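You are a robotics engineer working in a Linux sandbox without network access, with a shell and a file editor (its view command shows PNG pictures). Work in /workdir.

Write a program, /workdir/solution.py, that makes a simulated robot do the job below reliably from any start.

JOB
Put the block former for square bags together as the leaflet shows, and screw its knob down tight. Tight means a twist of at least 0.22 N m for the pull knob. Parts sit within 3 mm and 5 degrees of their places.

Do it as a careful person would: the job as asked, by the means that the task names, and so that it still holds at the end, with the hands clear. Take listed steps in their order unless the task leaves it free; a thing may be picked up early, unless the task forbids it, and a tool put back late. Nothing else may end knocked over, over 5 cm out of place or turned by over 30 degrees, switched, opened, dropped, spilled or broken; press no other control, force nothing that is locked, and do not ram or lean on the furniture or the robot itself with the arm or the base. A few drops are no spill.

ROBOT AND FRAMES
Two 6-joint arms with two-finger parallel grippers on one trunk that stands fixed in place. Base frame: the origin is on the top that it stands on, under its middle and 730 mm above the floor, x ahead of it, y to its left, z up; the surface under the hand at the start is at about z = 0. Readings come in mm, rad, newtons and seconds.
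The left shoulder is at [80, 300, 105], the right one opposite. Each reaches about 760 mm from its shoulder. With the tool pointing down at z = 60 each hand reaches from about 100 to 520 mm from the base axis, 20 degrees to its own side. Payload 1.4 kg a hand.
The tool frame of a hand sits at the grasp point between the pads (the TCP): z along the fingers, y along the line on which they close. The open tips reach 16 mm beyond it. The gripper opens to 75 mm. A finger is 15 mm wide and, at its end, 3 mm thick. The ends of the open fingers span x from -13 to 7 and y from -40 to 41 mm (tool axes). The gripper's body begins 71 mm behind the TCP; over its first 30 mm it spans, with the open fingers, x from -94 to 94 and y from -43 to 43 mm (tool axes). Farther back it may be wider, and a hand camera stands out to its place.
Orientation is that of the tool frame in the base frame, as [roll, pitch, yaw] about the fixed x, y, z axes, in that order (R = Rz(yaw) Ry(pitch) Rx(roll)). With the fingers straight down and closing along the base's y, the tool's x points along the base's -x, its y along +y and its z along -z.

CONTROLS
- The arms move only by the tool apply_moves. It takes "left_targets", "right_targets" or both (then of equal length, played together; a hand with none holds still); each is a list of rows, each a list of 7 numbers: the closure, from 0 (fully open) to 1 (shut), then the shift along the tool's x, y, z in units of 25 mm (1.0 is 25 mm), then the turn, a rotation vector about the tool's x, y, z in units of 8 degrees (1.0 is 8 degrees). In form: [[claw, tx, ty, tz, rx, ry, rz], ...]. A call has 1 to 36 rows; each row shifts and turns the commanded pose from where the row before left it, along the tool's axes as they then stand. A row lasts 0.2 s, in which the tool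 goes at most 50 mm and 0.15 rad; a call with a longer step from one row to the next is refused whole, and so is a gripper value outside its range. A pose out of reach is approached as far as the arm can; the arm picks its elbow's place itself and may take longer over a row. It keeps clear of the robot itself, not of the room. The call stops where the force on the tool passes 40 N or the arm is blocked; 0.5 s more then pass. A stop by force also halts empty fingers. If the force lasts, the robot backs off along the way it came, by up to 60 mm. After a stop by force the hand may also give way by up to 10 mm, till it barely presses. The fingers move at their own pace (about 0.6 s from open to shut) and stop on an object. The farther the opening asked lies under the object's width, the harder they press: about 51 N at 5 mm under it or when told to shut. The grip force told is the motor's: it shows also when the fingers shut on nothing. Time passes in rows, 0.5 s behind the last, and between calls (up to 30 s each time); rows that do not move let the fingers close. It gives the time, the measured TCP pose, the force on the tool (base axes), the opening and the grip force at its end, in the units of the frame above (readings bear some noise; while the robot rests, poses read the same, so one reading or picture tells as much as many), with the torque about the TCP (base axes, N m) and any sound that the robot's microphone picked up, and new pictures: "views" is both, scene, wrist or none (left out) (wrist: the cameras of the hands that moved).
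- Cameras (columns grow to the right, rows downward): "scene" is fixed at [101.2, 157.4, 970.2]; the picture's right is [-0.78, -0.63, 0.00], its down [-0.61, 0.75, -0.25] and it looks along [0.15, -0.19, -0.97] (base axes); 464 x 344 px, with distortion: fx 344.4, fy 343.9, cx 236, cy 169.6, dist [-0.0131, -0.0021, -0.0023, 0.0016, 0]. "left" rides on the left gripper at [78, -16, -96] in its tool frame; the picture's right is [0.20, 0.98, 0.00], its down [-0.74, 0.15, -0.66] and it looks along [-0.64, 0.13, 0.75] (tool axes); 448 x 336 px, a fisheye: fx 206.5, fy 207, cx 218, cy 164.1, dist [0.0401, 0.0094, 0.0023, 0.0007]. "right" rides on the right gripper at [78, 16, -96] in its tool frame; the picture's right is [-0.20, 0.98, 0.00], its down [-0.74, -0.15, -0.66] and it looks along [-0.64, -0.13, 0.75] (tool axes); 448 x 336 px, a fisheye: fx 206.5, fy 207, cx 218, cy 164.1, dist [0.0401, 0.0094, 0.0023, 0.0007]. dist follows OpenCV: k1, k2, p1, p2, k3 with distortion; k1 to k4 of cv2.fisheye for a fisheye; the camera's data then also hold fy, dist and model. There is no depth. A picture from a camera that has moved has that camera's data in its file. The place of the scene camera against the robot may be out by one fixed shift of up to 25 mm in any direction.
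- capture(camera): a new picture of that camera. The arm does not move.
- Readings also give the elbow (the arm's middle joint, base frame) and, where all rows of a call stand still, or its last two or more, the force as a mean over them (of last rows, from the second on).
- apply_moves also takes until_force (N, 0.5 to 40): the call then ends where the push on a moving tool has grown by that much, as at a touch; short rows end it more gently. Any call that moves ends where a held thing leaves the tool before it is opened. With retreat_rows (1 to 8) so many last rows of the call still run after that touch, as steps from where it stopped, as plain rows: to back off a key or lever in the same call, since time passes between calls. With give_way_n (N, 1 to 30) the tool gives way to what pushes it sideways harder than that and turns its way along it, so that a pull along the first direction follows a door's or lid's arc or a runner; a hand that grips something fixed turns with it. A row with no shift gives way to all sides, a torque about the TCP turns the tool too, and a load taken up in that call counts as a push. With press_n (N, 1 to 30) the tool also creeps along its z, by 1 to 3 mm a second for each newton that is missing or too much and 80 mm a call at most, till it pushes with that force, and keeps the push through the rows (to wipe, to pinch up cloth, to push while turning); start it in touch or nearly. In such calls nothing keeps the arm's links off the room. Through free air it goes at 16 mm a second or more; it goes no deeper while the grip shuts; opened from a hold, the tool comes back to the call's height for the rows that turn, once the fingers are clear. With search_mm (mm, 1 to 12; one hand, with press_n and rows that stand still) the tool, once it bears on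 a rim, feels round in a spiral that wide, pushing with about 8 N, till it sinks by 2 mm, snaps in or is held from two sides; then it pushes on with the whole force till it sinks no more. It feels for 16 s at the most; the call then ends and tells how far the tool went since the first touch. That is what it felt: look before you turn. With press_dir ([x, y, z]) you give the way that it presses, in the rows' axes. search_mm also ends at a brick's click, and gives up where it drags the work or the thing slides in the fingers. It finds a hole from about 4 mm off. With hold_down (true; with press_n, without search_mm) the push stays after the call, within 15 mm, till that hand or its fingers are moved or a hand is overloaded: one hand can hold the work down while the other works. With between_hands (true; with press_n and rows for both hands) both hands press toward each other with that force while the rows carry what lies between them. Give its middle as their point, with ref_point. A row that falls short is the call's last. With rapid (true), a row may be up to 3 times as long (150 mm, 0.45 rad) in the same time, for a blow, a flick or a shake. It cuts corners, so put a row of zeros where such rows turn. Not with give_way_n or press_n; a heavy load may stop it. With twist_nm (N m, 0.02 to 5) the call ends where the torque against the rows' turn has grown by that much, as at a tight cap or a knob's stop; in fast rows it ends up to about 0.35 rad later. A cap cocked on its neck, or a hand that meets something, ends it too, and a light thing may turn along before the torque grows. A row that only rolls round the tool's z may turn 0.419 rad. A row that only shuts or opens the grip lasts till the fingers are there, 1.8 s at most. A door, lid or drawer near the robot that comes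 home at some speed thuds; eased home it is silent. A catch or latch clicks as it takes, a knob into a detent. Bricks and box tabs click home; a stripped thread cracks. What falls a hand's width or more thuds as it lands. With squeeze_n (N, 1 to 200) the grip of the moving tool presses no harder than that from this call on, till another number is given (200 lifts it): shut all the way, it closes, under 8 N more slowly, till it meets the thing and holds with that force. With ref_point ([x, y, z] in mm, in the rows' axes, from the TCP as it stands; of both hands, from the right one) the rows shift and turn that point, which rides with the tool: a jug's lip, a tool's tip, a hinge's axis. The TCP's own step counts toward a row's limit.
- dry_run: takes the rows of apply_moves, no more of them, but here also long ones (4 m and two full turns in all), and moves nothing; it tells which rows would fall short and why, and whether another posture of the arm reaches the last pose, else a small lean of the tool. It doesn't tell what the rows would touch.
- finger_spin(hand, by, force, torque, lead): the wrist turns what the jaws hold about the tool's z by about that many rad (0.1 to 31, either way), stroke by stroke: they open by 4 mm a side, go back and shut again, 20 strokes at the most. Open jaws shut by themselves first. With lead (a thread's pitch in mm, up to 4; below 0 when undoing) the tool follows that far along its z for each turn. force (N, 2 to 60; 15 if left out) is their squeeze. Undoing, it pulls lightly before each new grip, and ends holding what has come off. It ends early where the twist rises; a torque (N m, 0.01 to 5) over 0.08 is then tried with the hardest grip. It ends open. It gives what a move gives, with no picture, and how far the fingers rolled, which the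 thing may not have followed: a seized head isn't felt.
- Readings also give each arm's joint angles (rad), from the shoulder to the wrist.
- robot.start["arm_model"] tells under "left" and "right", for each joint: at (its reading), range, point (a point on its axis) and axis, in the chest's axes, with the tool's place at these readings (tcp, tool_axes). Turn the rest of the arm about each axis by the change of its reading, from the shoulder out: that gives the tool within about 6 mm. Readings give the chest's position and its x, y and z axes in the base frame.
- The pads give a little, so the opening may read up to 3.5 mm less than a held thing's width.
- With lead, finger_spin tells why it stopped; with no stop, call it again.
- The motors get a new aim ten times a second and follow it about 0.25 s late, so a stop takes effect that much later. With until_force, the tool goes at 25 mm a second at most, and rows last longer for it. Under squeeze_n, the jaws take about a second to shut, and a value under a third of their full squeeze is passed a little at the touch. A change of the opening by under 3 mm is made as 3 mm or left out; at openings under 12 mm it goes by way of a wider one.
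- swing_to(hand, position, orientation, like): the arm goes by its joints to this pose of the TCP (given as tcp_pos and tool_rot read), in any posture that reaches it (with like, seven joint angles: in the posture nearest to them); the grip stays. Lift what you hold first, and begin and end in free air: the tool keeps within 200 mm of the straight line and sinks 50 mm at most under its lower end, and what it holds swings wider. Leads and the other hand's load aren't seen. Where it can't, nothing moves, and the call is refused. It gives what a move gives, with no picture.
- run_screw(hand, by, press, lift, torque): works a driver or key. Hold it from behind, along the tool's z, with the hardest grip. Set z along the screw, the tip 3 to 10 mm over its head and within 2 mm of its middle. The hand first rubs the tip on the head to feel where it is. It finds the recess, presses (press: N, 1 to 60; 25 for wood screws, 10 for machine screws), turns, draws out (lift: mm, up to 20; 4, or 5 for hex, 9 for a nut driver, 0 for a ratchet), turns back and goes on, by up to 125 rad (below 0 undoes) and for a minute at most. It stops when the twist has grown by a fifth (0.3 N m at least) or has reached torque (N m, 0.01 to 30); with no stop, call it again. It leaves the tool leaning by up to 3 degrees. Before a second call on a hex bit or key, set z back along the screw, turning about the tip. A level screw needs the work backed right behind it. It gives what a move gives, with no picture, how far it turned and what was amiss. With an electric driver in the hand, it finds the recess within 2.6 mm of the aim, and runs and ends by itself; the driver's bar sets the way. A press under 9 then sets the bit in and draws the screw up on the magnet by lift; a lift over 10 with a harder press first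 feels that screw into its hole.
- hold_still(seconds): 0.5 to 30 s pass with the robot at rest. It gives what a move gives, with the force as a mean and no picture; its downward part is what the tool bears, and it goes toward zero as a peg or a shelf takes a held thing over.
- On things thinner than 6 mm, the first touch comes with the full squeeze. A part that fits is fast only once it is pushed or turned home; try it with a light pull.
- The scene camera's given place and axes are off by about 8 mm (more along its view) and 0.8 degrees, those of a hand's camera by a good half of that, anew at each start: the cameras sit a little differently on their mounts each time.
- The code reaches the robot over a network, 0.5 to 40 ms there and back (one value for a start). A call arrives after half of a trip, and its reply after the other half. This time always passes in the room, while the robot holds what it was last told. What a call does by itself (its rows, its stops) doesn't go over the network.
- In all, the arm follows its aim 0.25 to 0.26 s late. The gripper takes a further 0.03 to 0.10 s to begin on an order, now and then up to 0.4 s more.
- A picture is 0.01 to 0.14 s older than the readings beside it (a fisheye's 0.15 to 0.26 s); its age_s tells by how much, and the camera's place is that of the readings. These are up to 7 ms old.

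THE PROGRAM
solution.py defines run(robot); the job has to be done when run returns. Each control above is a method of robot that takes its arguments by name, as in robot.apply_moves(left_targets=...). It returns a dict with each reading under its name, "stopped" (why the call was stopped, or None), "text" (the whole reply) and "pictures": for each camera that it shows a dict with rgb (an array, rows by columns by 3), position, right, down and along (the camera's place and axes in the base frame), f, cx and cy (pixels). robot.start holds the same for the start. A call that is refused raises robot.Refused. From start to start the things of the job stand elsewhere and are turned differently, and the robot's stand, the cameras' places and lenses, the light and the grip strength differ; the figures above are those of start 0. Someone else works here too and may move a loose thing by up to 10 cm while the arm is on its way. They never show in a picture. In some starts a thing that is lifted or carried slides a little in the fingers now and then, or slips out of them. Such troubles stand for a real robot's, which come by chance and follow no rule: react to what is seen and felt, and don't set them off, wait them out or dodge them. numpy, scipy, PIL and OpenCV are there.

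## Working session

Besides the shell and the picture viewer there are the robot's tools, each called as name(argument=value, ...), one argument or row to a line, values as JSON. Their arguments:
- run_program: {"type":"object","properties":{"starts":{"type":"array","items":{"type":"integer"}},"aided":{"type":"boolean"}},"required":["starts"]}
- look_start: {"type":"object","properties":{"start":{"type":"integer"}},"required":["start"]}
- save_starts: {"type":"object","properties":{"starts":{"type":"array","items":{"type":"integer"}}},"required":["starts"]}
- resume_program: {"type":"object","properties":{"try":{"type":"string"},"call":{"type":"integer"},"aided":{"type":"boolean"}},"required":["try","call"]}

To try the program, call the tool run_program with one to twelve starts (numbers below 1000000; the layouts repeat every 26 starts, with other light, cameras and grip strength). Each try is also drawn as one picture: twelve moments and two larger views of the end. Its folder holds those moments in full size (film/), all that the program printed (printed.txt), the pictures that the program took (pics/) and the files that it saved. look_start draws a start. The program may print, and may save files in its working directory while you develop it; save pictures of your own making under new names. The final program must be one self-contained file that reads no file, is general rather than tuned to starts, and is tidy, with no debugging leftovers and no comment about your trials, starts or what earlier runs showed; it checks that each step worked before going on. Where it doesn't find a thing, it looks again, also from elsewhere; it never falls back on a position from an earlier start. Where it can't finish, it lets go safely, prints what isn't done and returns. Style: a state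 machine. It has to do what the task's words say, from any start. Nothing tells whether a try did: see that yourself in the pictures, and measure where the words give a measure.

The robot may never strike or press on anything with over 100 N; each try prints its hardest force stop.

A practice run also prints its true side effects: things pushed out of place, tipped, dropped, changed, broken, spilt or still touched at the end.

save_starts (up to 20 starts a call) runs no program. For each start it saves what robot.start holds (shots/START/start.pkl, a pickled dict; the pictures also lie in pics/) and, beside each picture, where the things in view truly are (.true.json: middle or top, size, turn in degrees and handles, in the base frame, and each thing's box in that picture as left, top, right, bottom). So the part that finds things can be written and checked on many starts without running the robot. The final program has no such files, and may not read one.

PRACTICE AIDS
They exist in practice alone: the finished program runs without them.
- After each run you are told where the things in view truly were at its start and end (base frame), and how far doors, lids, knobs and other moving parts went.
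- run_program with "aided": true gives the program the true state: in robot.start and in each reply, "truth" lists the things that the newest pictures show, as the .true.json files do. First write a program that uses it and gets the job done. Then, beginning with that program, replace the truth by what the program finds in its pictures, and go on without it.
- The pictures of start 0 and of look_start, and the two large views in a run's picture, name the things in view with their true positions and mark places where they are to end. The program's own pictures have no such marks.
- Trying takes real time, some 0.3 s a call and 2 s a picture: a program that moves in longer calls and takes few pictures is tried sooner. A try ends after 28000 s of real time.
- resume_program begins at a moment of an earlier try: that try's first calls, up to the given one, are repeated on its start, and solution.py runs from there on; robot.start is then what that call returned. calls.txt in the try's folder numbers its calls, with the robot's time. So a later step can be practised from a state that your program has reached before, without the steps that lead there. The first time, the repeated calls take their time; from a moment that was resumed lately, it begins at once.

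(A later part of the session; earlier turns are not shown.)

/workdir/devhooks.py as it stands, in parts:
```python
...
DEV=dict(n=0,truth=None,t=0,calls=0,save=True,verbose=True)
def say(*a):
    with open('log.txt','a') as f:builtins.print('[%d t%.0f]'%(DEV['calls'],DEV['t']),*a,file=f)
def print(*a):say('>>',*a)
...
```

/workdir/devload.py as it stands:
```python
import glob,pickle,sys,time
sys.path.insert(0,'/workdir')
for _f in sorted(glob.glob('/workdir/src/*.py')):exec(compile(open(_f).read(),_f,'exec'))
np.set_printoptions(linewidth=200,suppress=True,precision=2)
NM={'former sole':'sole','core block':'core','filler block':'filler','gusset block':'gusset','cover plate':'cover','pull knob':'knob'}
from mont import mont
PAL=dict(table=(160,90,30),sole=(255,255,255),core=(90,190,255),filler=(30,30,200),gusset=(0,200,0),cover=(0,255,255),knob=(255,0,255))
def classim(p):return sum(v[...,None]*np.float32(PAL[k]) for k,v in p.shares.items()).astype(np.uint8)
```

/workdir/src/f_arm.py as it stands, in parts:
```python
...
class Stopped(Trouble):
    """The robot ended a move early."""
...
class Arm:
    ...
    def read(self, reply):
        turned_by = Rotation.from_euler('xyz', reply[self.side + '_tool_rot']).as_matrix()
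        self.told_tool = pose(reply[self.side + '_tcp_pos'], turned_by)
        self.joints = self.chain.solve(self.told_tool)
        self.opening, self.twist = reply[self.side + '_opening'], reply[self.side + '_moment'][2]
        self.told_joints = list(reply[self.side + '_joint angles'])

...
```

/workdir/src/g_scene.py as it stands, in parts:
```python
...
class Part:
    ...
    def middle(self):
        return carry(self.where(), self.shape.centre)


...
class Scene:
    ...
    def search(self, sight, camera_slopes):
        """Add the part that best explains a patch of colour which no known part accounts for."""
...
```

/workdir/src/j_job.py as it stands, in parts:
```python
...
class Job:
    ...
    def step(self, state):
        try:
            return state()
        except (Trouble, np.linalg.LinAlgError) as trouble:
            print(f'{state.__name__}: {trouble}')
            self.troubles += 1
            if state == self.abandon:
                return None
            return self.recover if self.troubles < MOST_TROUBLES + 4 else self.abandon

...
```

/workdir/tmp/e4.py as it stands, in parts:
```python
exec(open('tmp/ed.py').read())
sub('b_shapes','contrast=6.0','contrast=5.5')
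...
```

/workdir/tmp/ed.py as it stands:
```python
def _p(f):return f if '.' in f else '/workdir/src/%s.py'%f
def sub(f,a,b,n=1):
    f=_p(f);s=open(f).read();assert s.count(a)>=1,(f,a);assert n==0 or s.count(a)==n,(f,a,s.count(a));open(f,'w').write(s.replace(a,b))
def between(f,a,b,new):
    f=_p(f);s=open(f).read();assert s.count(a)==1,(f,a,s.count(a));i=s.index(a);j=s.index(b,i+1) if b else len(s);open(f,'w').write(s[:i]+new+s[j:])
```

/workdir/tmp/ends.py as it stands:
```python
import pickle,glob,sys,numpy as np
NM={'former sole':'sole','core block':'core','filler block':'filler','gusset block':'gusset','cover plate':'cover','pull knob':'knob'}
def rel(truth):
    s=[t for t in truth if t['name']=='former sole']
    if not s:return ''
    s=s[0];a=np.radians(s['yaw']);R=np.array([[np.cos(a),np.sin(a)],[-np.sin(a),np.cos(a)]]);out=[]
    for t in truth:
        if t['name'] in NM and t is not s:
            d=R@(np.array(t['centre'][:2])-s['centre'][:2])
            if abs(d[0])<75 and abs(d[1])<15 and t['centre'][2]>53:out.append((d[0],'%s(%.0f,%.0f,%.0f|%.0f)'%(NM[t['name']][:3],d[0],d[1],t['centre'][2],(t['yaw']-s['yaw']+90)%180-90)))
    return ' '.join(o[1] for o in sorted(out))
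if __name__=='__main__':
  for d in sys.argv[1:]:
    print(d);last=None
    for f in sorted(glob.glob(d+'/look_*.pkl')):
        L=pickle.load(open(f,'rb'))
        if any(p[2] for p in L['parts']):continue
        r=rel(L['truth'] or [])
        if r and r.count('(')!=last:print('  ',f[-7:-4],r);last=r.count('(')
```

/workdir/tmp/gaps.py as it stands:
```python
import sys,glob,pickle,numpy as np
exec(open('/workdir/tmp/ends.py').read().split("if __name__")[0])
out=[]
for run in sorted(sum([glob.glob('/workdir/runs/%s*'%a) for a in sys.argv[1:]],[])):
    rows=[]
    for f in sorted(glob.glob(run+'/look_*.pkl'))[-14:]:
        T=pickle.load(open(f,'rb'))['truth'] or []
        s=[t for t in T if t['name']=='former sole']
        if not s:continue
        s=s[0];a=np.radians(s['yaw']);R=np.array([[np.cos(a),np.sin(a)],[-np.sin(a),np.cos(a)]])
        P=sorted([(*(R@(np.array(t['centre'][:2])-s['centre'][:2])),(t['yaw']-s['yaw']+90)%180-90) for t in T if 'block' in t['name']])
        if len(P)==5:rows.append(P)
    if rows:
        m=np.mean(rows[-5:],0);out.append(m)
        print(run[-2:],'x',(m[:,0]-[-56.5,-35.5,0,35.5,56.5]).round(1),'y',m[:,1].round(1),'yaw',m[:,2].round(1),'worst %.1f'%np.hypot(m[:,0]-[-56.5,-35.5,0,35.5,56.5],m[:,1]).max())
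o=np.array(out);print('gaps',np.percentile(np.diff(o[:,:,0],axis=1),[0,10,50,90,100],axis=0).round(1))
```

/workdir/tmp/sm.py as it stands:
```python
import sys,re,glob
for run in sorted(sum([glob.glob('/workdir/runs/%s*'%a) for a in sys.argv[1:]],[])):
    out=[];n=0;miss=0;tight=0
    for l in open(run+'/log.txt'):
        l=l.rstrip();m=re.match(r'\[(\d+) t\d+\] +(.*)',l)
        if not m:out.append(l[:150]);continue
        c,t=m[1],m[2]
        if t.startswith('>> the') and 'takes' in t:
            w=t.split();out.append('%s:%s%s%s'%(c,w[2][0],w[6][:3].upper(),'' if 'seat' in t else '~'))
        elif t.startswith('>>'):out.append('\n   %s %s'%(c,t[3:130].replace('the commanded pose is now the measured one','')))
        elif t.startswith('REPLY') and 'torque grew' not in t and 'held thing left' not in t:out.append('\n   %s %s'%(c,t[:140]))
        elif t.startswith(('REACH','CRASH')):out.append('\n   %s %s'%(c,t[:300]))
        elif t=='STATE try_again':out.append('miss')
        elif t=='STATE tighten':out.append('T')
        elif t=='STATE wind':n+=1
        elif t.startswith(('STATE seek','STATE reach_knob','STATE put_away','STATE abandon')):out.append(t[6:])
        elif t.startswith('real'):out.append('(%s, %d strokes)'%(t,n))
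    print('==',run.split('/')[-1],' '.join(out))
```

run_program(
  starts=[92,94,104,105,106,107,108,109,110,111,112,113],
  aided=true,
)

```text
start 92: the program ran to its end; ended at 1046 s after 590 calls; force stops 0; side effects: none; picture: runs/035_start92/film.png
truly, at the start (base frame, mm): former sole middle [461.0, 54.0, 63.0], turned 147.0 degrees; core block middle [180.0, 87.0, 50.0], turned -122.0 degrees; filler block middle [319.0, 144.0, 50.0], turned 142.0 degrees; gusset block middle [315.0, 341.0, 50.0], turned -117.0 degrees; filler block middle [201.0, -15.0, 50.0], turned 45.0 degrees; gusset block middle [198.0, -145.0, 50.0], turned 153.0 degrees; cover plate middle [319.0, -147.0, 6.0], turned 43.0 degrees; pull knob middle [531.0, 214.0, 18.0], turned 10.0 degrees; leaflet middle [482.0, -241.0, 133.0], turned -134.0 degrees
truly, at the end (base frame, mm): former sole middle [311.0, 53.0, 63.0], turned 102.0 degrees; core block middle [310.0, 52.0, 56.0], turned -78.0 degrees; filler block middle [303.0, 86.0, 56.0], turned 102.0 degrees; gusset block middle [299.0, 107.0, 56.0], turned 102.0 degrees; filler block middle [317.0, 18.0, 56.0], turned -78.0 degrees; gusset block middle [321.0, -3.0, 56.0], turned -78.0 degrees; cover plate middle [310.0, 52.0, 112.0], turned 102.0 degrees; pull knob middle [311.0, 53.0, 135.0], turned -67.0 degrees; leaflet middle [482.0, -241.0, 133.0], turned -134.0 degrees

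start 94: the program ran to its end; ended at 1069 s after 599 calls; force stops 0; side effects: none; picture: runs/035_start94/film.png
truly, at the start (base frame, mm): former sole middle [545.0, 316.0, 63.0], turned 36.0 degrees; core block middle [485.0, 432.0, 50.0], turned 74.0 degrees; filler block middle [281.0, 232.0, 50.0], turned 32.0 degrees; gusset block middle [398.0, 287.0, 50.0], turned 102.0 degrees; filler block middle [364.0, -24.0, 50.0], turned 107.0 degrees; gusset block middle [275.0, 112.0, 50.0], turned 80.0 degrees; cover plate middle [111.0, -159.0, 6.0], turned -64.0 degrees; pull knob middle [470.0, -27.0, 18.0], turned -45.0 degrees; leaflet middle [597.0, -132.0, 133.0], turned -133.0 degrees
truly, at the end (base frame, mm): former sole middle [208.0, -25.0, 63.0], turned -65.0 degrees; core block middle [208.0, -26.0, 56.0], turned -65.0 degrees; filler block middle [223.0, -58.0, 56.0], turned -65.0 degrees; gusset block middle [232.0, -77.0, 56.0], turned -65.0 degrees; filler block middle [193.0, 6.0, 56.0], turned 115.0 degrees; gusset block middle [184.0, 25.0, 56.0], turned 115.0 degrees; cover plate middle [208.0, -25.0, 112.0], turned 115.0 degrees; pull knob middle [208.0, -25.0, 135.0], turned -112.0 degrees

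start 104: the program ran to its end; ended at 963 s after 536 calls; force stops 0; side effects: none; picture: runs/035_start104/film.png
truly, at the start (base frame, mm): former sole middle [186.0, -58.0, 63.0], turned -83.0 degrees; core block middle [280.0, -177.0, 50.0], turned 150.0 degrees; filler block middle [274.0, 230.0, 50.0], turned 112.0 degrees; gusset block middle [350.0, 202.0, 50.0], turned -175.0 degrees; filler block middle [291.0, -5.0, 50.0], turned 29.0 degrees; gusset block middle [366.0, -283.0, 50.0], turned -76.0 degrees; cover plate middle [475.0, -171.0, 6.0], turned -176.0 degrees; pull knob middle [493.0, 184.0, 18.0], turned 100.0 degrees; banded white bag stack middle [660.0, 510.0, 19.0], turned 2.0 degrees; leaflet middle [661.0, -37.0, 133.0], turned -89.0 degrees
truly, at the end (base frame, mm): former sole middle [170.0, 0.0, 63.0], turned -94.0 degrees; core block middle [170.0, 1.0, 56.0], turned -94.0 degrees; filler block middle [172.0, 37.0, 56.0], turned 86.0 degrees; gusset block middle [174.0, 58.0, 56.0], turned 85.0 degrees; filler block middle [168.0, -34.0, 56.0], turned -94.0 degrees; gusset block middle [166.0, -55.0, 56.0], turned -94.0 degrees; cover plate middle [171.0, 0.0, 112.0], turned -94.0 degrees; pull knob middle [170.0, 0.0, 135.0], turned -122.0 degrees

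start 105: the program ran to its end; ended at 1053 s after 589 calls; force stops 0; side effects: none; picture: runs/035_start105/film.png
truly, at the start (base frame, mm): former sole middle [173.0, 105.0, 63.0], turned 174.0 degrees; core block middle [401.0, 120.0, 50.0], turned 24.0 degrees; filler block middle [403.0, 223.0, 50.0], turned 172.0 degrees; gusset block middle [279.0, -47.0, 50.0], turned 28.0 degrees; filler block middle [319.0, -398.0, 50.0], turned 147.0 degrees; gusset block middle [477.0, -175.0, 50.0], turned -38.0 degrees; cover plate middle [140.0, -147.0, 6.0], turned 70.0 degrees; pull knob middle [174.0, 189.0, 18.0], turned 37.0 degrees; banded white bag stack middle [660.0, 510.0, 19.0], turned 2.0 degrees; leaflet middle [649.0, -30.0, 133.0], turned -91.0 degrees
truly, at the end (base frame, mm): former sole middle [155.0, 34.0, 63.0], turned 78.0 degrees; core block middle [154.0, 33.0, 56.0], turned -102.0 degrees; filler block middle [162.0, 68.0, 56.0], turned 78.0 degrees; gusset block middle [143.0, -21.0, 56.0], turned -102.0 degrees; filler block middle [147.0, -1.0, 56.0], turned -102.0 degrees; gusset block middle [166.0, 88.0, 56.0], turned 78.0 degrees; cover plate middle [155.0, 34.0, 112.0], turned 78.0 degrees; pull knob middle [155.0, 34.0, 135.0], turned 180.0 degrees

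start 106: the program ran to its end; ended at 1022 s after 568 calls; force stops 0; side effects: none; picture: runs/035_start106/film.png
truly, at the start (base frame, mm): former sole middle [191.0, 156.0, 63.0], turned -27.0 degrees; core block middle [384.0, 253.0, 50.0], turned 25.0 degrees; filler block middle [411.0, 116.0, 50.0], turned 104.0 degrees; gusset block middle [247.0, 298.0, 50.0], turned -151.0 degrees; filler block middle [228.0, -114.0, 50.0], turned -30.0 degrees; gusset block middle [260.0, -285.0, 50.0], turned -116.0 degrees; cover plate middle [359.0, -178.0, 6.0], turned 63.0 degrees; pull knob middle [473.0, 289.0, 18.0], turned 164.0 degrees; leaflet middle [650.0, 63.0, 133.0], turned -84.0 degrees; banded white bag stack middle [660.0, 610.0, 19.0], turned 2.0 degrees
truly, at the end (base frame, mm): former sole middle [288.0, 46.0, 63.0], turned -77.0 degrees; core block middle [288.0, 45.0, 56.0], turned -76.0 degrees; filler block middle [280.0, 79.0, 56.0], turned 104.0 degrees; gusset block middle [275.0, 100.0, 56.0], turned 104.0 degrees; filler block middle [297.0, 11.0, 56.0], turned -76.0 degrees; gusset block middle [302.0, -9.0, 56.0], turned -76.0 degrees; cover plate middle [288.0, 45.0, 112.0], turned 103.0 degrees; pull knob middle [288.0, 46.0, 135.0], turned -33.0 degrees

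start 107: the program ran to its end; ended at 891 s after 508 calls; force stops 0; side effects: none; picture: runs/035_start107/film.png
truly, at the start (base frame, mm): former sole middle [254.0, 3.0, 63.0], turned -18.0 degrees; core block middle [398.0, -4.0, 50.0], turned -68.0 degrees; filler block middle [342.0, 177.0, 50.0], turned -178.0 degrees; gusset block middle [132.0, 117.0, 50.0], turned 110.0 degrees; filler block middle [465.0, -77.0, 50.0], turned -86.0 degrees; gusset block middle [118.0, -27.0, 50.0], turned 120.0 degrees; cover plate middle [357.0, -166.0, 6.0], turned 167.0 degrees; pull knob middle [363.0, 88.0, 18.0], turned 10.0 degrees; leaflet middle [637.0, 156.0, 133.0], turned -94.0 degrees; banded white bag stack middle [660.0, 610.0, 19.0], turned 2.0 degrees
truly, at the end (base frame, mm): former sole middle [255.0, 0.0, 63.0], turned -77.0 degrees; core block middle [255.0, 0.0, 56.0], turned -78.0 degrees; filler block middle [248.0, 35.0, 56.0], turned 102.0 degrees; gusset block middle [244.0, 55.0, 56.0], turned 102.0 degrees; filler block middle [262.0, -34.0, 56.0], turned -78.0 degrees; gusset block middle [266.0, -55.0, 56.0], turned -78.0 degrees; cover plate middle [255.0, 0.0, 112.0], turned -78.0 degrees; pull knob middle [255.0, 0.0, 135.0], turned -18.0 degrees

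start 108: the program ran to its end; ended at 1028 s after 578 calls; force stops 0; side effects: none; picture: runs/035_start108/film.png
truly, at the start (base frame, mm): former sole middle [307.0, -340.0, 63.0], turned -62.0 degrees; core block middle [557.0, -250.0, 50.0], turned 105.0 degrees; filler block middle [308.0, -59.0, 50.0], turned -49.0 degrees; gusset block middle [279.0, 73.0, 50.0], turned -15.0 degrees; filler block middle [568.0, -370.0, 50.0], turned -119.0 degrees; gusset block middle [371.0, -480.0, 50.0], turned -103.0 degrees; cover plate middle [344.0, -180.0, 6.0], turned -34.0 degrees; pull knob middle [175.0, -6.0, 18.0], turned -175.0 degrees; banded white bag stack middle [247.0, 474.0, 19.0], turned 47.0 degrees; leaflet middle [617.0, 82.0, 133.0], turned -43.0 degrees
truly, at the end (base frame, mm): former sole middle [171.0, -19.0, 63.0], turned 80.0 degrees; core block middle [171.0, -19.0, 56.0], turned -100.0 degrees; filler block middle [178.0, 16.0, 56.0], turned 80.0 degrees; gusset block middle [161.0, -74.0, 56.0], turned -100.0 degrees; filler block middle [165.0, -53.0, 56.0], turned -100.0 degrees; gusset block middle [181.0, 37.0, 56.0], turned 80.0 degrees; cover plate middle [171.0, -19.0, 112.0], turned 81.0 degrees; pull knob middle [171.0, -19.0, 135.0], turned 177.0 degrees; banded white bag stack middle [247.0, 474.0, 19.0], turned 47.0 degrees

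start 109: the program ran to its end; ended at 886 s after 501 calls; force stops 0; side effects: none; picture: runs/035_start109/film.png
truly, at the start (base frame, mm): former sole middle [394.0, 232.0, 63.0], turned 166.0 degrees; core block middle [512.0, 483.0, 50.0], turned -18.0 degrees; filler block middle [397.0, 457.0, 50.0], turned -154.0 degrees; gusset block middle [309.0, 93.0, 50.0], turned -106.0 degrees; filler block middle [13.0, 136.0, 50.0], turned -71.0 degrees; gusset block middle [215.0, 1.0, 50.0], turned 39.0 degrees; cover plate middle [190.0, 214.0, 6.0], turned 16.0 degrees; pull knob middle [535.0, 240.0, 18.0], turned -104.0 degrees; leaflet middle [538.0, -15.0, 133.0], turned -141.0 degrees
truly, at the end (base frame, mm): former sole middle [186.0, 13.0, 63.0], turned 81.0 degrees; core block middle [185.0, 13.0, 56.0], turned -99.0 degrees; filler block middle [191.0, 48.0, 56.0], turned 81.0 degrees; gusset block middle [177.0, -43.0, 56.0], turned -99.0 degrees; filler block middle [180.0, -22.0, 56.0], turned -99.0 degrees; gusset block middle [195.0, 68.0, 56.0], turned 81.0 degrees; cover plate middle [185.0, 13.0, 112.0], turned -99.0 degrees; pull knob middle [186.0, 13.0, 135.0], turned 35.0 degrees

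start 110: the program ran to its end; ended at 966 s after 555 calls; force stops 0; side effects: none; picture: runs/035_start110/film.png
truly, at the start (base frame, mm): former sole middle [276.0, 100.0, 63.0], turned -83.0 degrees; core block middle [219.0, 271.0, 50.0], turned 22.0 degrees; filler block middle [478.0, 319.0, 50.0], turned -157.0 degrees; gusset block middle [380.0, 10.0, 50.0], turned 9.0 degrees; filler block middle [291.0, -207.0, 50.0], turned -86.0 degrees; gusset block middle [361.0, -324.0, 50.0], turned -7.0 degrees; cover plate middle [180.0, -85.0, 6.0], turned -131.0 degrees; pull knob middle [204.0, 92.0, 18.0], turned -8.0 degrees; banded white bag stack middle [660.0, 510.0, 19.0], turned 2.0 degrees; leaflet middle [653.0, -20.0, 133.0], turned -89.0 degrees
truly, at the end (base frame, mm): former sole middle [225.0, -47.0, 63.0], turned -78.0 degrees; core block middle [225.0, -47.0, 56.0], turned -78.0 degrees; filler block middle [218.0, -13.0, 56.0], turned 102.0 degrees; gusset block middle [237.0, -102.0, 56.0], turned -78.0 degrees; filler block middle [232.0, -81.0, 56.0], turned -78.0 degrees; gusset block middle [214.0, 8.0, 56.0], turned 102.0 degrees; cover plate middle [225.0, -48.0, 112.0], turned -78.0 degrees; pull knob middle [225.0, -47.0, 135.0], turned -101.0 degrees

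start 111: the program ran to its end; ended at 1117 s after 623 calls; force stops 0; side effects: none; picture: runs/035_start111/film.png
truly, at the start (base frame, mm): former sole middle [468.0, -24.0, 63.0], turned -80.0 degrees; core block middle [208.0, 310.0, 50.0], turned 36.0 degrees; filler block middle [278.0, 200.0, 50.0], turned -82.0 degrees; gusset block middle [331.0, -170.0, 50.0], turned 162.0 degrees; filler block middle [297.0, -75.0, 50.0], turned 6.0 degrees; gusset block middle [167.0, -16.0, 50.0], turned 28.0 degrees; cover plate middle [236.0, -224.0, 6.0], turned 64.0 degrees; pull knob middle [350.0, 60.0, 18.0], turned 111.0 degrees; banded white bag stack middle [660.0, 510.0, 19.0], turned 2.0 degrees; leaflet middle [636.0, -9.0, 133.0], turned -88.0 degrees
truly, at the end (base frame, mm): former sole middle [224.0, 65.0, 63.0], turned -69.0 degrees; core block middle [224.0, 66.0, 56.0], turned -69.0 degrees; filler block middle [211.0, 98.0, 56.0], turned 111.0 degrees; gusset block middle [244.0, 13.0, 56.0], turned -69.0 degrees; filler block middle [237.0, 33.0, 56.0], turned -69.0 degrees; gusset block middle [203.0, 118.0, 56.0], turned 111.0 degrees; cover plate middle [224.0, 66.0, 112.0], turned 111.0 degrees; pull knob middle [224.0, 65.0, 135.0], turned 12.0 degrees

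start 112: the program ran to its end; ended at 978 s after 552 calls; force stops 0; side effects: none; picture: runs/035_start112/film.png
truly, at the start (base frame, mm): former sole middle [311.0, 169.0, 63.0], turned 148.0 degrees; core block middle [74.0, 123.0, 50.0], turned -160.0 degrees; filler block middle [405.0, -31.0, 50.0], turned -62.0 degrees; gusset block middle [414.0, 219.0, 50.0], turned -179.0 degrees; filler block middle [266.0, -17.0, 50.0], turned -141.0 degrees; gusset block middle [224.0, -322.0, 50.0], turned 55.0 degrees; cover plate middle [228.0, -205.0, 6.0], turned 19.0 degrees; pull knob middle [478.0, 91.0, 18.0], turned 22.0 degrees; banded white bag stack middle [660.0, 510.0, 19.0], turned 2.0 degrees; leaflet middle [646.0, -29.0, 133.0], turned -91.0 degrees
truly, at the end (base frame, mm): former sole middle [173.0, -19.0, 63.0], turned 88.0 degrees; core block middle [174.0, -18.0, 56.0], turned -92.0 degrees; filler block middle [173.0, -54.0, 56.0], turned -93.0 degrees; gusset block middle [171.0, -75.0, 56.0], turned -93.0 degrees; filler block middle [176.0, 17.0, 56.0], turned 87.0 degrees; gusset block middle [176.0, 38.0, 56.0], turned 87.0 degrees; cover plate middle [174.0, -18.0, 112.0], turned 88.0 degrees; pull knob middle [173.0, -19.0, 135.0], turned -168.0 degrees

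start 113: the program ran to its end; ended at 937 s after 530 calls; force stops 0; side effects: none; picture: runs/035_start113/film.png
truly, at the start (base frame, mm): former sole middle [225.0, -62.0, 63.0], turned -135.0 degrees; core block middle [484.0, -51.0, 50.0], turned 151.0 degrees; filler block middle [467.0, 209.0, 50.0], turned 36.0 degrees; gusset block middle [170.0, -210.0, 50.0], turned 179.0 degrees; filler block middle [276.0, -182.0, 50.0], turned -83.0 degrees; gusset block middle [321.0, -369.0, 50.0], turned 93.0 degrees; cover plate middle [391.0, -184.0, 6.0], turned -55.0 degrees; pull knob middle [381.0, 38.0, 18.0], turned 141.0 degrees; leaflet middle [652.0, -202.0, 133.0], turned -95.0 degrees; banded white bag stack middle [660.0, 410.0, 19.0], turned 2.0 degrees
truly, at the end (base frame, mm): former sole middle [196.0, 3.0, 63.0], turned -95.0 degrees; core block middle [195.0, 3.0, 56.0], turned 84.0 degrees; filler block middle [199.0, 39.0, 56.0], turned 85.0 degrees; gusset block middle [190.0, -53.0, 56.0], turned -96.0 degrees; filler block middle [192.0, -32.0, 56.0], turned -96.0 degrees; gusset block middle [201.0, 61.0, 56.0], turned 85.0 degrees; cover plate middle [196.0, 3.0, 112.0], turned 86.0 degrees; pull knob middle [196.0, 3.0, 135.0], turned 103.0 degrees
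```

```bash
cd /workdir && export OMP_NUM_THREADS=1; python3 tmp/sm.py 035 | cut -c1-230; python3 tmp/gaps.py 035 | tail -15 | cut -c1-200
```

```text
== 035_start104 37:lSOL 61:rCOR 106:lFIL 148:lFIL 192:lGUS 234:rGUS 305:rCOV 341:lKNO T 
   528 The former is put together, and its knob is tight with 0.50 N m. (real 1301 s cpu 75, 16 strokes)
== 035_start105 39:lSOL 63:lCOR 118:lFIL 162:rFIL 203:rGUS miss 265:lGUS 318:lCOV~ 322:lCOV~ 
   346 the second gusset does not sit right 346:lGUS 375:rCOV 409:lKNO T 
   578 The former is put together, and its knob is tight with 0.55 N m. (real 1364 s cpu 83, 15 strokes)
== 035_start106 39:lSOL 63:lCOR 108:lFIL miss 171:lFIL miss 242:rGUS 303:lGUS 354:rCOV 394:lKNO T 
   560 The former is put together, and its knob is tight with 0.44 N m. (real 1359 s cpu 77, 14 strokes)
== 035_start107 39:lSOL 63:lCOR 110:lFIL 151:rFIL 197:rGUS 239:rGUS~ 263:lGUS 312:rCOV 353:lKNO T 
   499 The former is put together, and its knob is tight with 0.47 N m. (real 1206 s cpu 79, 13 strokes)
== 035_start108 39:rKNO~ 63:rSOL 87:rCOR~ 111:rCOR 156:rFIL 203:rFIL 249:rGUS 299:lGUS 354:rCOV 
   360 grasp: the cover is no longer seen 365:rCOV 401:rKNO T 
   567 The former is put together, and its knob is tight with 0.52 N m. (real 1321 s cpu 80, 15 strokes)
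== 035_start109 37:rGUS~ 61:lSOL 86:lCOR 133:lFIL 174:lFIL 214:lGUS 260:rGUS 307:lCOV 342:lKNO T 
   492 The former is put together, and its knob is tight with 0.48 N m. (real 1183 s cpu 67, 14 strokes)
== 035_start110 39:rCOV~ 63:lSOL 88:lCOR 133:lFIL miss miss 206:rFIL miss 271:rGUS 317:lGUS 366:rCOV 409:rKNO T 
   546 The former is put together, and its knob is tight with 0.47 N m. (real 1295 s cpu 80, 13 strokes)
== 035_start111 39:rSOL 
   45 grasp: the sole is no longer seen 50:lSOL 75:lCOR 123:lFIL 164:lFIL~ 188:lFIL miss 245:lGUS 296:rGUS 354:rCOV 
   361 grasp: the cover is no longer seen 366:lCOV~ 392:lCOV 433:lKNO miss T 
   611 The former is put together, and its knob is tight with 0.46 N m. (real 1448 s cpu 115, 13 strokes)
== 035_start112 39:lSOL 63:lCOR 110:lFIL 162:lFIL 213:rGUS 255:lGUS~ 280:rGUS 330:rCOV 364:lKNO T 
   543 The former is put together, and its knob is tight with 0.52 N m. (real 1283 s cpu 78, 16 strokes)
== 035_start113 39:lSOL 63:lCOR 107:rFIL 152:lFIL~ 177:lFIL 220:rGUS 266:rGUS 314:rCOV 351:rKNO T 
   521 The former is put together, and its knob is tight with 0.45 N m. (real 1259 s cpu 80, 14 strokes)
== 035_start92 37:lFIL~ 61:lSOL 85:lCOR 127:lFIL 173:rFIL~ 198:lFIL 243:lGUS 293:lGUS~ 317:rGUS 383:rCOV 421:lKNO T 
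   579 The former is put together, and its knob is tight with 0.45 N m. (real 1474 s cpu 92, 13 strokes)
== 035_start94 39:lSOL 63:lCOR 114:lFIL 
   129 bring: the left arm stopped: stopped in row 5 (left hand): the held thing left the tool; the commanded pose is now the measured 
   131 the filler has slipped out of the hand 138:lFIL 182:lFIL~ 207:lFIL 252:lGUS miss 317:lGUS 364:rCOV~ 367:rCOV~ 391:lCOV 434:rKNO T 
   587 The former is put together, and its knob is tight with 0.45 N m. (real 1357 s cpu 105, 13 strokes)
06 x [ 0.9  1.   0.6  0.3 -0.1] y [ 0.1 -0.4 -0.1  0.7  0.8] yaw [0.6 0.6 0.6 0.6 0.6] worst 1.1
07 x [-0.1 -0.3 -0.2 -0.9 -0.7] y [ 1.8  1.   0.  -0.6 -1.4] yaw [-1. -1. -1. -1. -1.] worst 1.8
08 x [ 0.3  0.4  0.  -0.2 -0. ] y [-0.   0.1  0.  -0.5 -0.3] yaw [0. 0. 0. 0. 0.] worst 0.5
09 x [-0.1  0.  -0.2 -0.4 -0.6] y [-0.3 -0.1  0.2 -0.1 -0.6] yaw [-0.2 -0.2 -0.2 -0.2 -0.2] worst 0.8
10 x [-0.1 -0.1 -0.7 -1.  -0.6] y [1.3 1.1 0.6 0.1 0.1] yaw [-0.4 -0.4 -0.4 -0.4 -0.4] worst 1.3
11 x [-0.4 -0.  -0.8 -0.9 -0.8] y [-0.1 -0.   0.1 -0.1 -0.7] yaw [-0.8 -0.8 -0.8 -0.8 -0.8] worst 1.1
12 x [-0.2  0.7  0.4 -0.   0. ] y [ 0.  -0.8 -0.8 -1.4 -1. ] yaw [-1.4 -1.  -0.2 -0.8 -0.8] worst 1.4
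13 x [-2.1 -0.8 -0.1 -0.7 -0.6] y [-0.1 -0.1 -0.8 -0.8 -1.1] yaw [ 0.4  0.  -0.8 -0.8 -0.8] worst 2.1
92 x [ 0.2  0.3 -0.3 -0.9 -1. ] y [2.5 1.6 0.7 0.4 0.1] yaw [-0.8 -0.8 -0.8 -0.8 -0.8] worst 2.5
94 x [0.8 1.1 0.5 0.6 0.7] y [-0.4 -0.9 -0.9 -0.6 -0.8] yaw [ 0.   0.   0.  -0.4 -0.6] worst 1.4
gaps [[20.6 34.7 34.8 20.6]
 [20.8 34.9 34.9 20.7]
 [21.1 35.1 35.2 21. ]
 [21.8 36.  35.5 21.2]
 [22.3 36.2 35.7 21.4]]
```

```bash
cd /workdir && export OMP_NUM_THREADS=1; cat tmp/gaps.py; cat > tmp/drift.py <<'E'
import sys,re,glob,pickle,numpy as np
np.set_printoptions(precision=2,suppress=True,linewidth=200)
def rel(T):
    g=[t for t in T if t['name']=='gusset block'];s=[t for t in T if t['name']=='former sole'];c=[t for t in T if t['name']=='cover plate']
    if len(g)<2 or not s:return None
    s=s[0];a=np.radians(s['yaw']);R=np.array([[np.cos(a),np.sin(a)],[-np.sin(a),np.cos(a)]])
    p=sorted([(R@(np.array(t['centre'][:2])-s['centre'][:2])).tolist() for t in g]);p=np.array(p)
    if abs(p[0,0]+56)>5 or abs(p[1,0]-56)>5 or abs(p[:,1]).max()>6 or max(t['centre'][2] for t in g)>58:return None
    return [np.degrees((p[1,1]-p[0,1])/113),abs(p[:,1].mean()),abs(p[:,0].mean()),(p[1,0]-p[0,0])/2,np.hypot(abs(p[:,0])-56.5,p[:,1]).max()]
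A=[]
for run in sorted(sum([glob.glob('/workdir/runs/%s*'%a) for a in sys.argv[1:]],[])):
    ph={0:[],1:[],2:[]};S=[]
    for f in sorted(glob.glob(run+'/look_*.pkl')):
        D=pickle.load(open(f,'rb'));r=rel(D['truth'] or [])
        if r is None:continue
        seats=[p[3] for p in D['parts']]
        if 'knob' in seats:S.append(r)
        elif 'cover' in seats:ph[1].append(r)
        elif 'second gusset' in seats and 'first gusset' in seats:ph[0].append(r)
    if len(S)>8 and ph[0] and ph[1]:A.append([np.mean(ph[0][-3:],0),np.mean(ph[1],0),np.mean(S[:4],0),np.mean(S[len(S)//2-2:len(S)//2+2],0),np.mean(S[-5:-2],0),np.mean(S[-2:],0)])
A=np.array(A);print(A.shape)
print('cols: before cover, cover on, first strokes, mid, late, end')
for i,n in enumerate(('slope','|y|','|x|','half','worst')):print(n,'mean',A[:,:,i].mean(0),'sd',A[:,:,i].std(0),'max',abs(A[:,:,i]).max(0))
print(np.polyfit(A[:,0,0],A[:,-1,0],1))
E
python3 tmp/drift.py 031 032 033 035
```

```text
import sys,glob,pickle,numpy as np
exec(open('/workdir/tmp/ends.py').read().split("if __name__")[0])
out=[]
for run in sorted(sum([glob.glob('/workdir/runs/%s*'%a) for a in sys.argv[1:]],[])):
    rows=[]
    for f in sorted(glob.glob(run+'/look_*.pkl'))[-14:]:
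        T=pickle.load(open(f,'rb'))['truth'] or []
        s=[t for t in T if t['name']=='former sole']
        if not s:continue
        s=s[0];a=np.radians(s['yaw']);R=np.array([[np.cos(a),np.sin(a)],[-np.sin(a),np.cos(a)]])
        P=sorted([(*(R@(np.array(t['centre'][:2])-s['centre'][:2])),(t['yaw']-s['yaw']+90)%180-90) for t in T if 'block' in t['name']])
        if len(P)==5:rows.append(P)
    if rows:
        m=np.mean(rows[-5:],0);out.append(m)
        print(run[-2:],'x',(m[:,0]-[-56.5,-35.5,0,35.5,56.5]).round(1),'y',m[:,1].round(1),'yaw',m[:,2].round(1),'worst %.1f'%np.hypot(m[:,0]-[-56.5,-35.5,0,35.5,56.5],m[:,1]).max())
o=np.array(out);print('gaps',np.percentile(np.diff(o[:,:,0],axis=1),[0,10,50,90,100],axis=0).round(1))
(46, 6, 5)
cols: before cover, cover on, first strokes, mid, late, end
slope mean [-0.13 -0.14 -0.19 -0.12 -0.14 -0.16] sd [0.63 0.63 0.54 0.63 0.62 0.5 ] max [1.52 1.52 1.42 1.65 1.72 1.53]
|y| mean [0.54 0.56 0.53 0.73 0.71 0.68] sd [0.31 0.31 0.35 0.43 0.46 0.51] max [1.36 1.36 1.62 1.71 1.85 1.97]
|x| mean [0.48 0.49 0.71 0.71 0.68 0.67] sd [0.41 0.4  0.44 0.49 0.5  0.54] max [1.24 1.05 1.75 1.91 2.04 2.12]
half mean [56.48 56.5  56.61 56.6  56.57 56.61] sd [0.51 0.53 0.45 0.48 0.48 0.51] max [57.84 57.84 57.58 57.68 57.69 57.71]
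worst mean [1.39 1.42 1.57 1.75 1.7  1.64] sd [0.51 0.5  0.54 0.57 0.61 0.65] max [2.5  2.5  2.58 3.1  3.18 3.42]
[ 0.29 -0.12]
```

```bash
cd /workdir && export OMP_NUM_THREADS=1; cat > tmp/slips.py <<'E'
import sys,re,glob,pickle,numpy as np
n=0
for run in sorted(sum([glob.glob('/workdir/runs/%s*'%a) for a in sys.argv[1:]],[])):
    try:L=open(run+'/log.txt').read().split('\n')
    except:continue
    n+=1;st='';k=0
    for i,l in enumerate(L):
        m=re.match(r'\[(\d+) t(\d+)\] +(.*)',l)
        if not m:continue
        if m[3].startswith('STATE'):
            st=m[3][6:]
            if st=='grasp':k+=1
            if st in('bring','set_down') and 'grasp'==prev:t0=int(m[2]);c0=int(m[1])
            prev=st
        if 'takes the' in m[3]:what=m[3].split()[6]
        if m[3].startswith('REPLY') and 'held thing left' in m[3]:
            nxt=[x for x in L[i:i+30] if 'NEW' in x or 'RE ' in x]
            print(run.split('/')[-1],m[1],what,'grasp#',k,st,'dt',int(m[2])-t0,'calls',int(m[1])-c0,re.search(r'(NEW|RE) \w+\[.*?\] up\[.*?\]',nxt[0])[0] if nxt and re.search(r'(NEW|RE) \w+\[.*?\] up\[.*?\]',nxt[0]) else '')
print(n)
E
python3 tmp/slips.py 02 03
```

```text
024_start35 395 cover grasp# 8 bring dt 2 calls 1 RE cov[412, -166, 6] up[-0.0, 0.0, 1.0]
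025_start44 149 filler grasp# 3 bring dt 2 calls 1 NEW fil[358, 310, 25] up[-0.0, -1.0, -0.0]
025_start44 175 filler grasp# 4 bring dt 3 calls 1 NEW fil[310, -46, 16] up[-1.0, 0.0, -0.0]
025_start53 62 sole grasp# 1 set_down dt 3 calls 1 RE cor[409, 119, 50] up[0.0, 0.0, 1.0]
025_start53 371 cover grasp# 8 bring dt 3 calls 1 RE cov[143, -124, 6] up[0.0, 0.0, 1.0]
028_start54 78 core grasp# 2 bring dt 3 calls 1 NEW cor[458, 225, 27] up[-1.0, 0.0, 0.0]
028_start54 167 filler grasp# 5 bring dt 2 calls 1 NEW fil[406, 50, 16] up[1.0, 0.0, -0.0]
028_start54 240 filler grasp# 7 grasp dt 95 calls 51 
028_start62 76 core grasp# 2 bring dt 3 calls 1 NEW cor[331, 137, 29] up[-0.9, -0.5, 0.0]
028_start63 130 filler grasp# 3 bring dt 2 calls 1 NEW fil[344, 127, 16] up[-1.0, 0.0, -0.0]
031_start82 274 gusset grasp# 7 bring dt 3 calls 1 NEW gus[444, -512, 13] up[-1.0, -0.0, 0.0]
032_start74 330 cover grasp# 8 bring dt 3 calls 1 NEW cov[300, -125, 6] up[0.0, -0.0, 1.0]
032_start85 175 filler grasp# 4 set_down dt 3 calls 1 NEW fil[288, 137, 16] up[-1.0, -0.0, 0.0]
032_start91 54 core grasp# 1 set_down dt 5 calls 1 NEW cor[318, 201, 29] up[-0.9, -0.5, 0.0]
033_start102 188 filler grasp# 4 set_down dt 3 calls 1 NEW fil[211, 127, 16] up[1.0, -0.0, -0.0]
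033_start99 416 cover grasp# 8 grasp dt 161 calls 82 
035_start94 129 filler grasp# 3 bring dt 2 calls 1 NEW fil[337, -108, 16] up[1.0, -0.0, 0.0]
77
```

```bash
cd /workdir && export OMP_NUM_THREADS=1; python3 - <<'E'
exec(open('tmp/ed.py').read())
sub('j_job',"except (Trouble, np.linalg.LinAlgError) as trouble:","except (Trouble, ValueError, LookupError, cv2.error) as trouble:")
E
cat > tmp/exp_drop.py <<'E'
_rng=np.random.default_rng(int(time.time()*1000)%100000+os.getpid())
_grasp=Job.grasp
def grasp(self):
    r=_grasp(self)
    DEV['drop']=DEV.get('drops',0)<4 and _rng.random()<0.4
    return r
Job.grasp=grasp
_send2=Arm.send
def send(self,rows,**k):
    if DEV.get('drop') and self.load is not None and len(rows)>6:
        DEV['drop']=False;DEV['drops']=DEV.get('drops',0)+1
        n=int(_rng.integers(3,min(len(rows)-2,13)));c=max(0,1-(JOB.move.grasp.width+9)/FULL_OPENING)
        rows=rows[:n]+[[c]+r[1:] for r in rows[n:n+3]]
        _send2(self,rows);say('>> INJECTED drop of',self.load.kind,'at',self.load.middle().round())
        self.command,self.in_step=self.told_tool,False
        raise Stopped('dropped')
    return _send2(self,rows,**k)
Arm.send=send
_step2=Job.step
def step(self,state):
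    def wrapped():
        try:return state()
        except (ValueError,LookupError,cv2.error):
            import traceback;say('CRASH caught',traceback.format_exc().replace('\n',' | ')[-290:]);raise
    wrapped.__name__=state.__name__
    return _step2(self,state if state==self.abandon else wrapped)
Job.step=step
E
cp tmp/exp_drop.py tmp/exp.py; cat solution.py; python3 -c "exec(open('solution.py').read())"
```

```text
exec(open('/workdir/devload.py').read())
exec(open('/workdir/devhooks.py').read())
exec(open('/workdir/tmp/exp.py').read())
```

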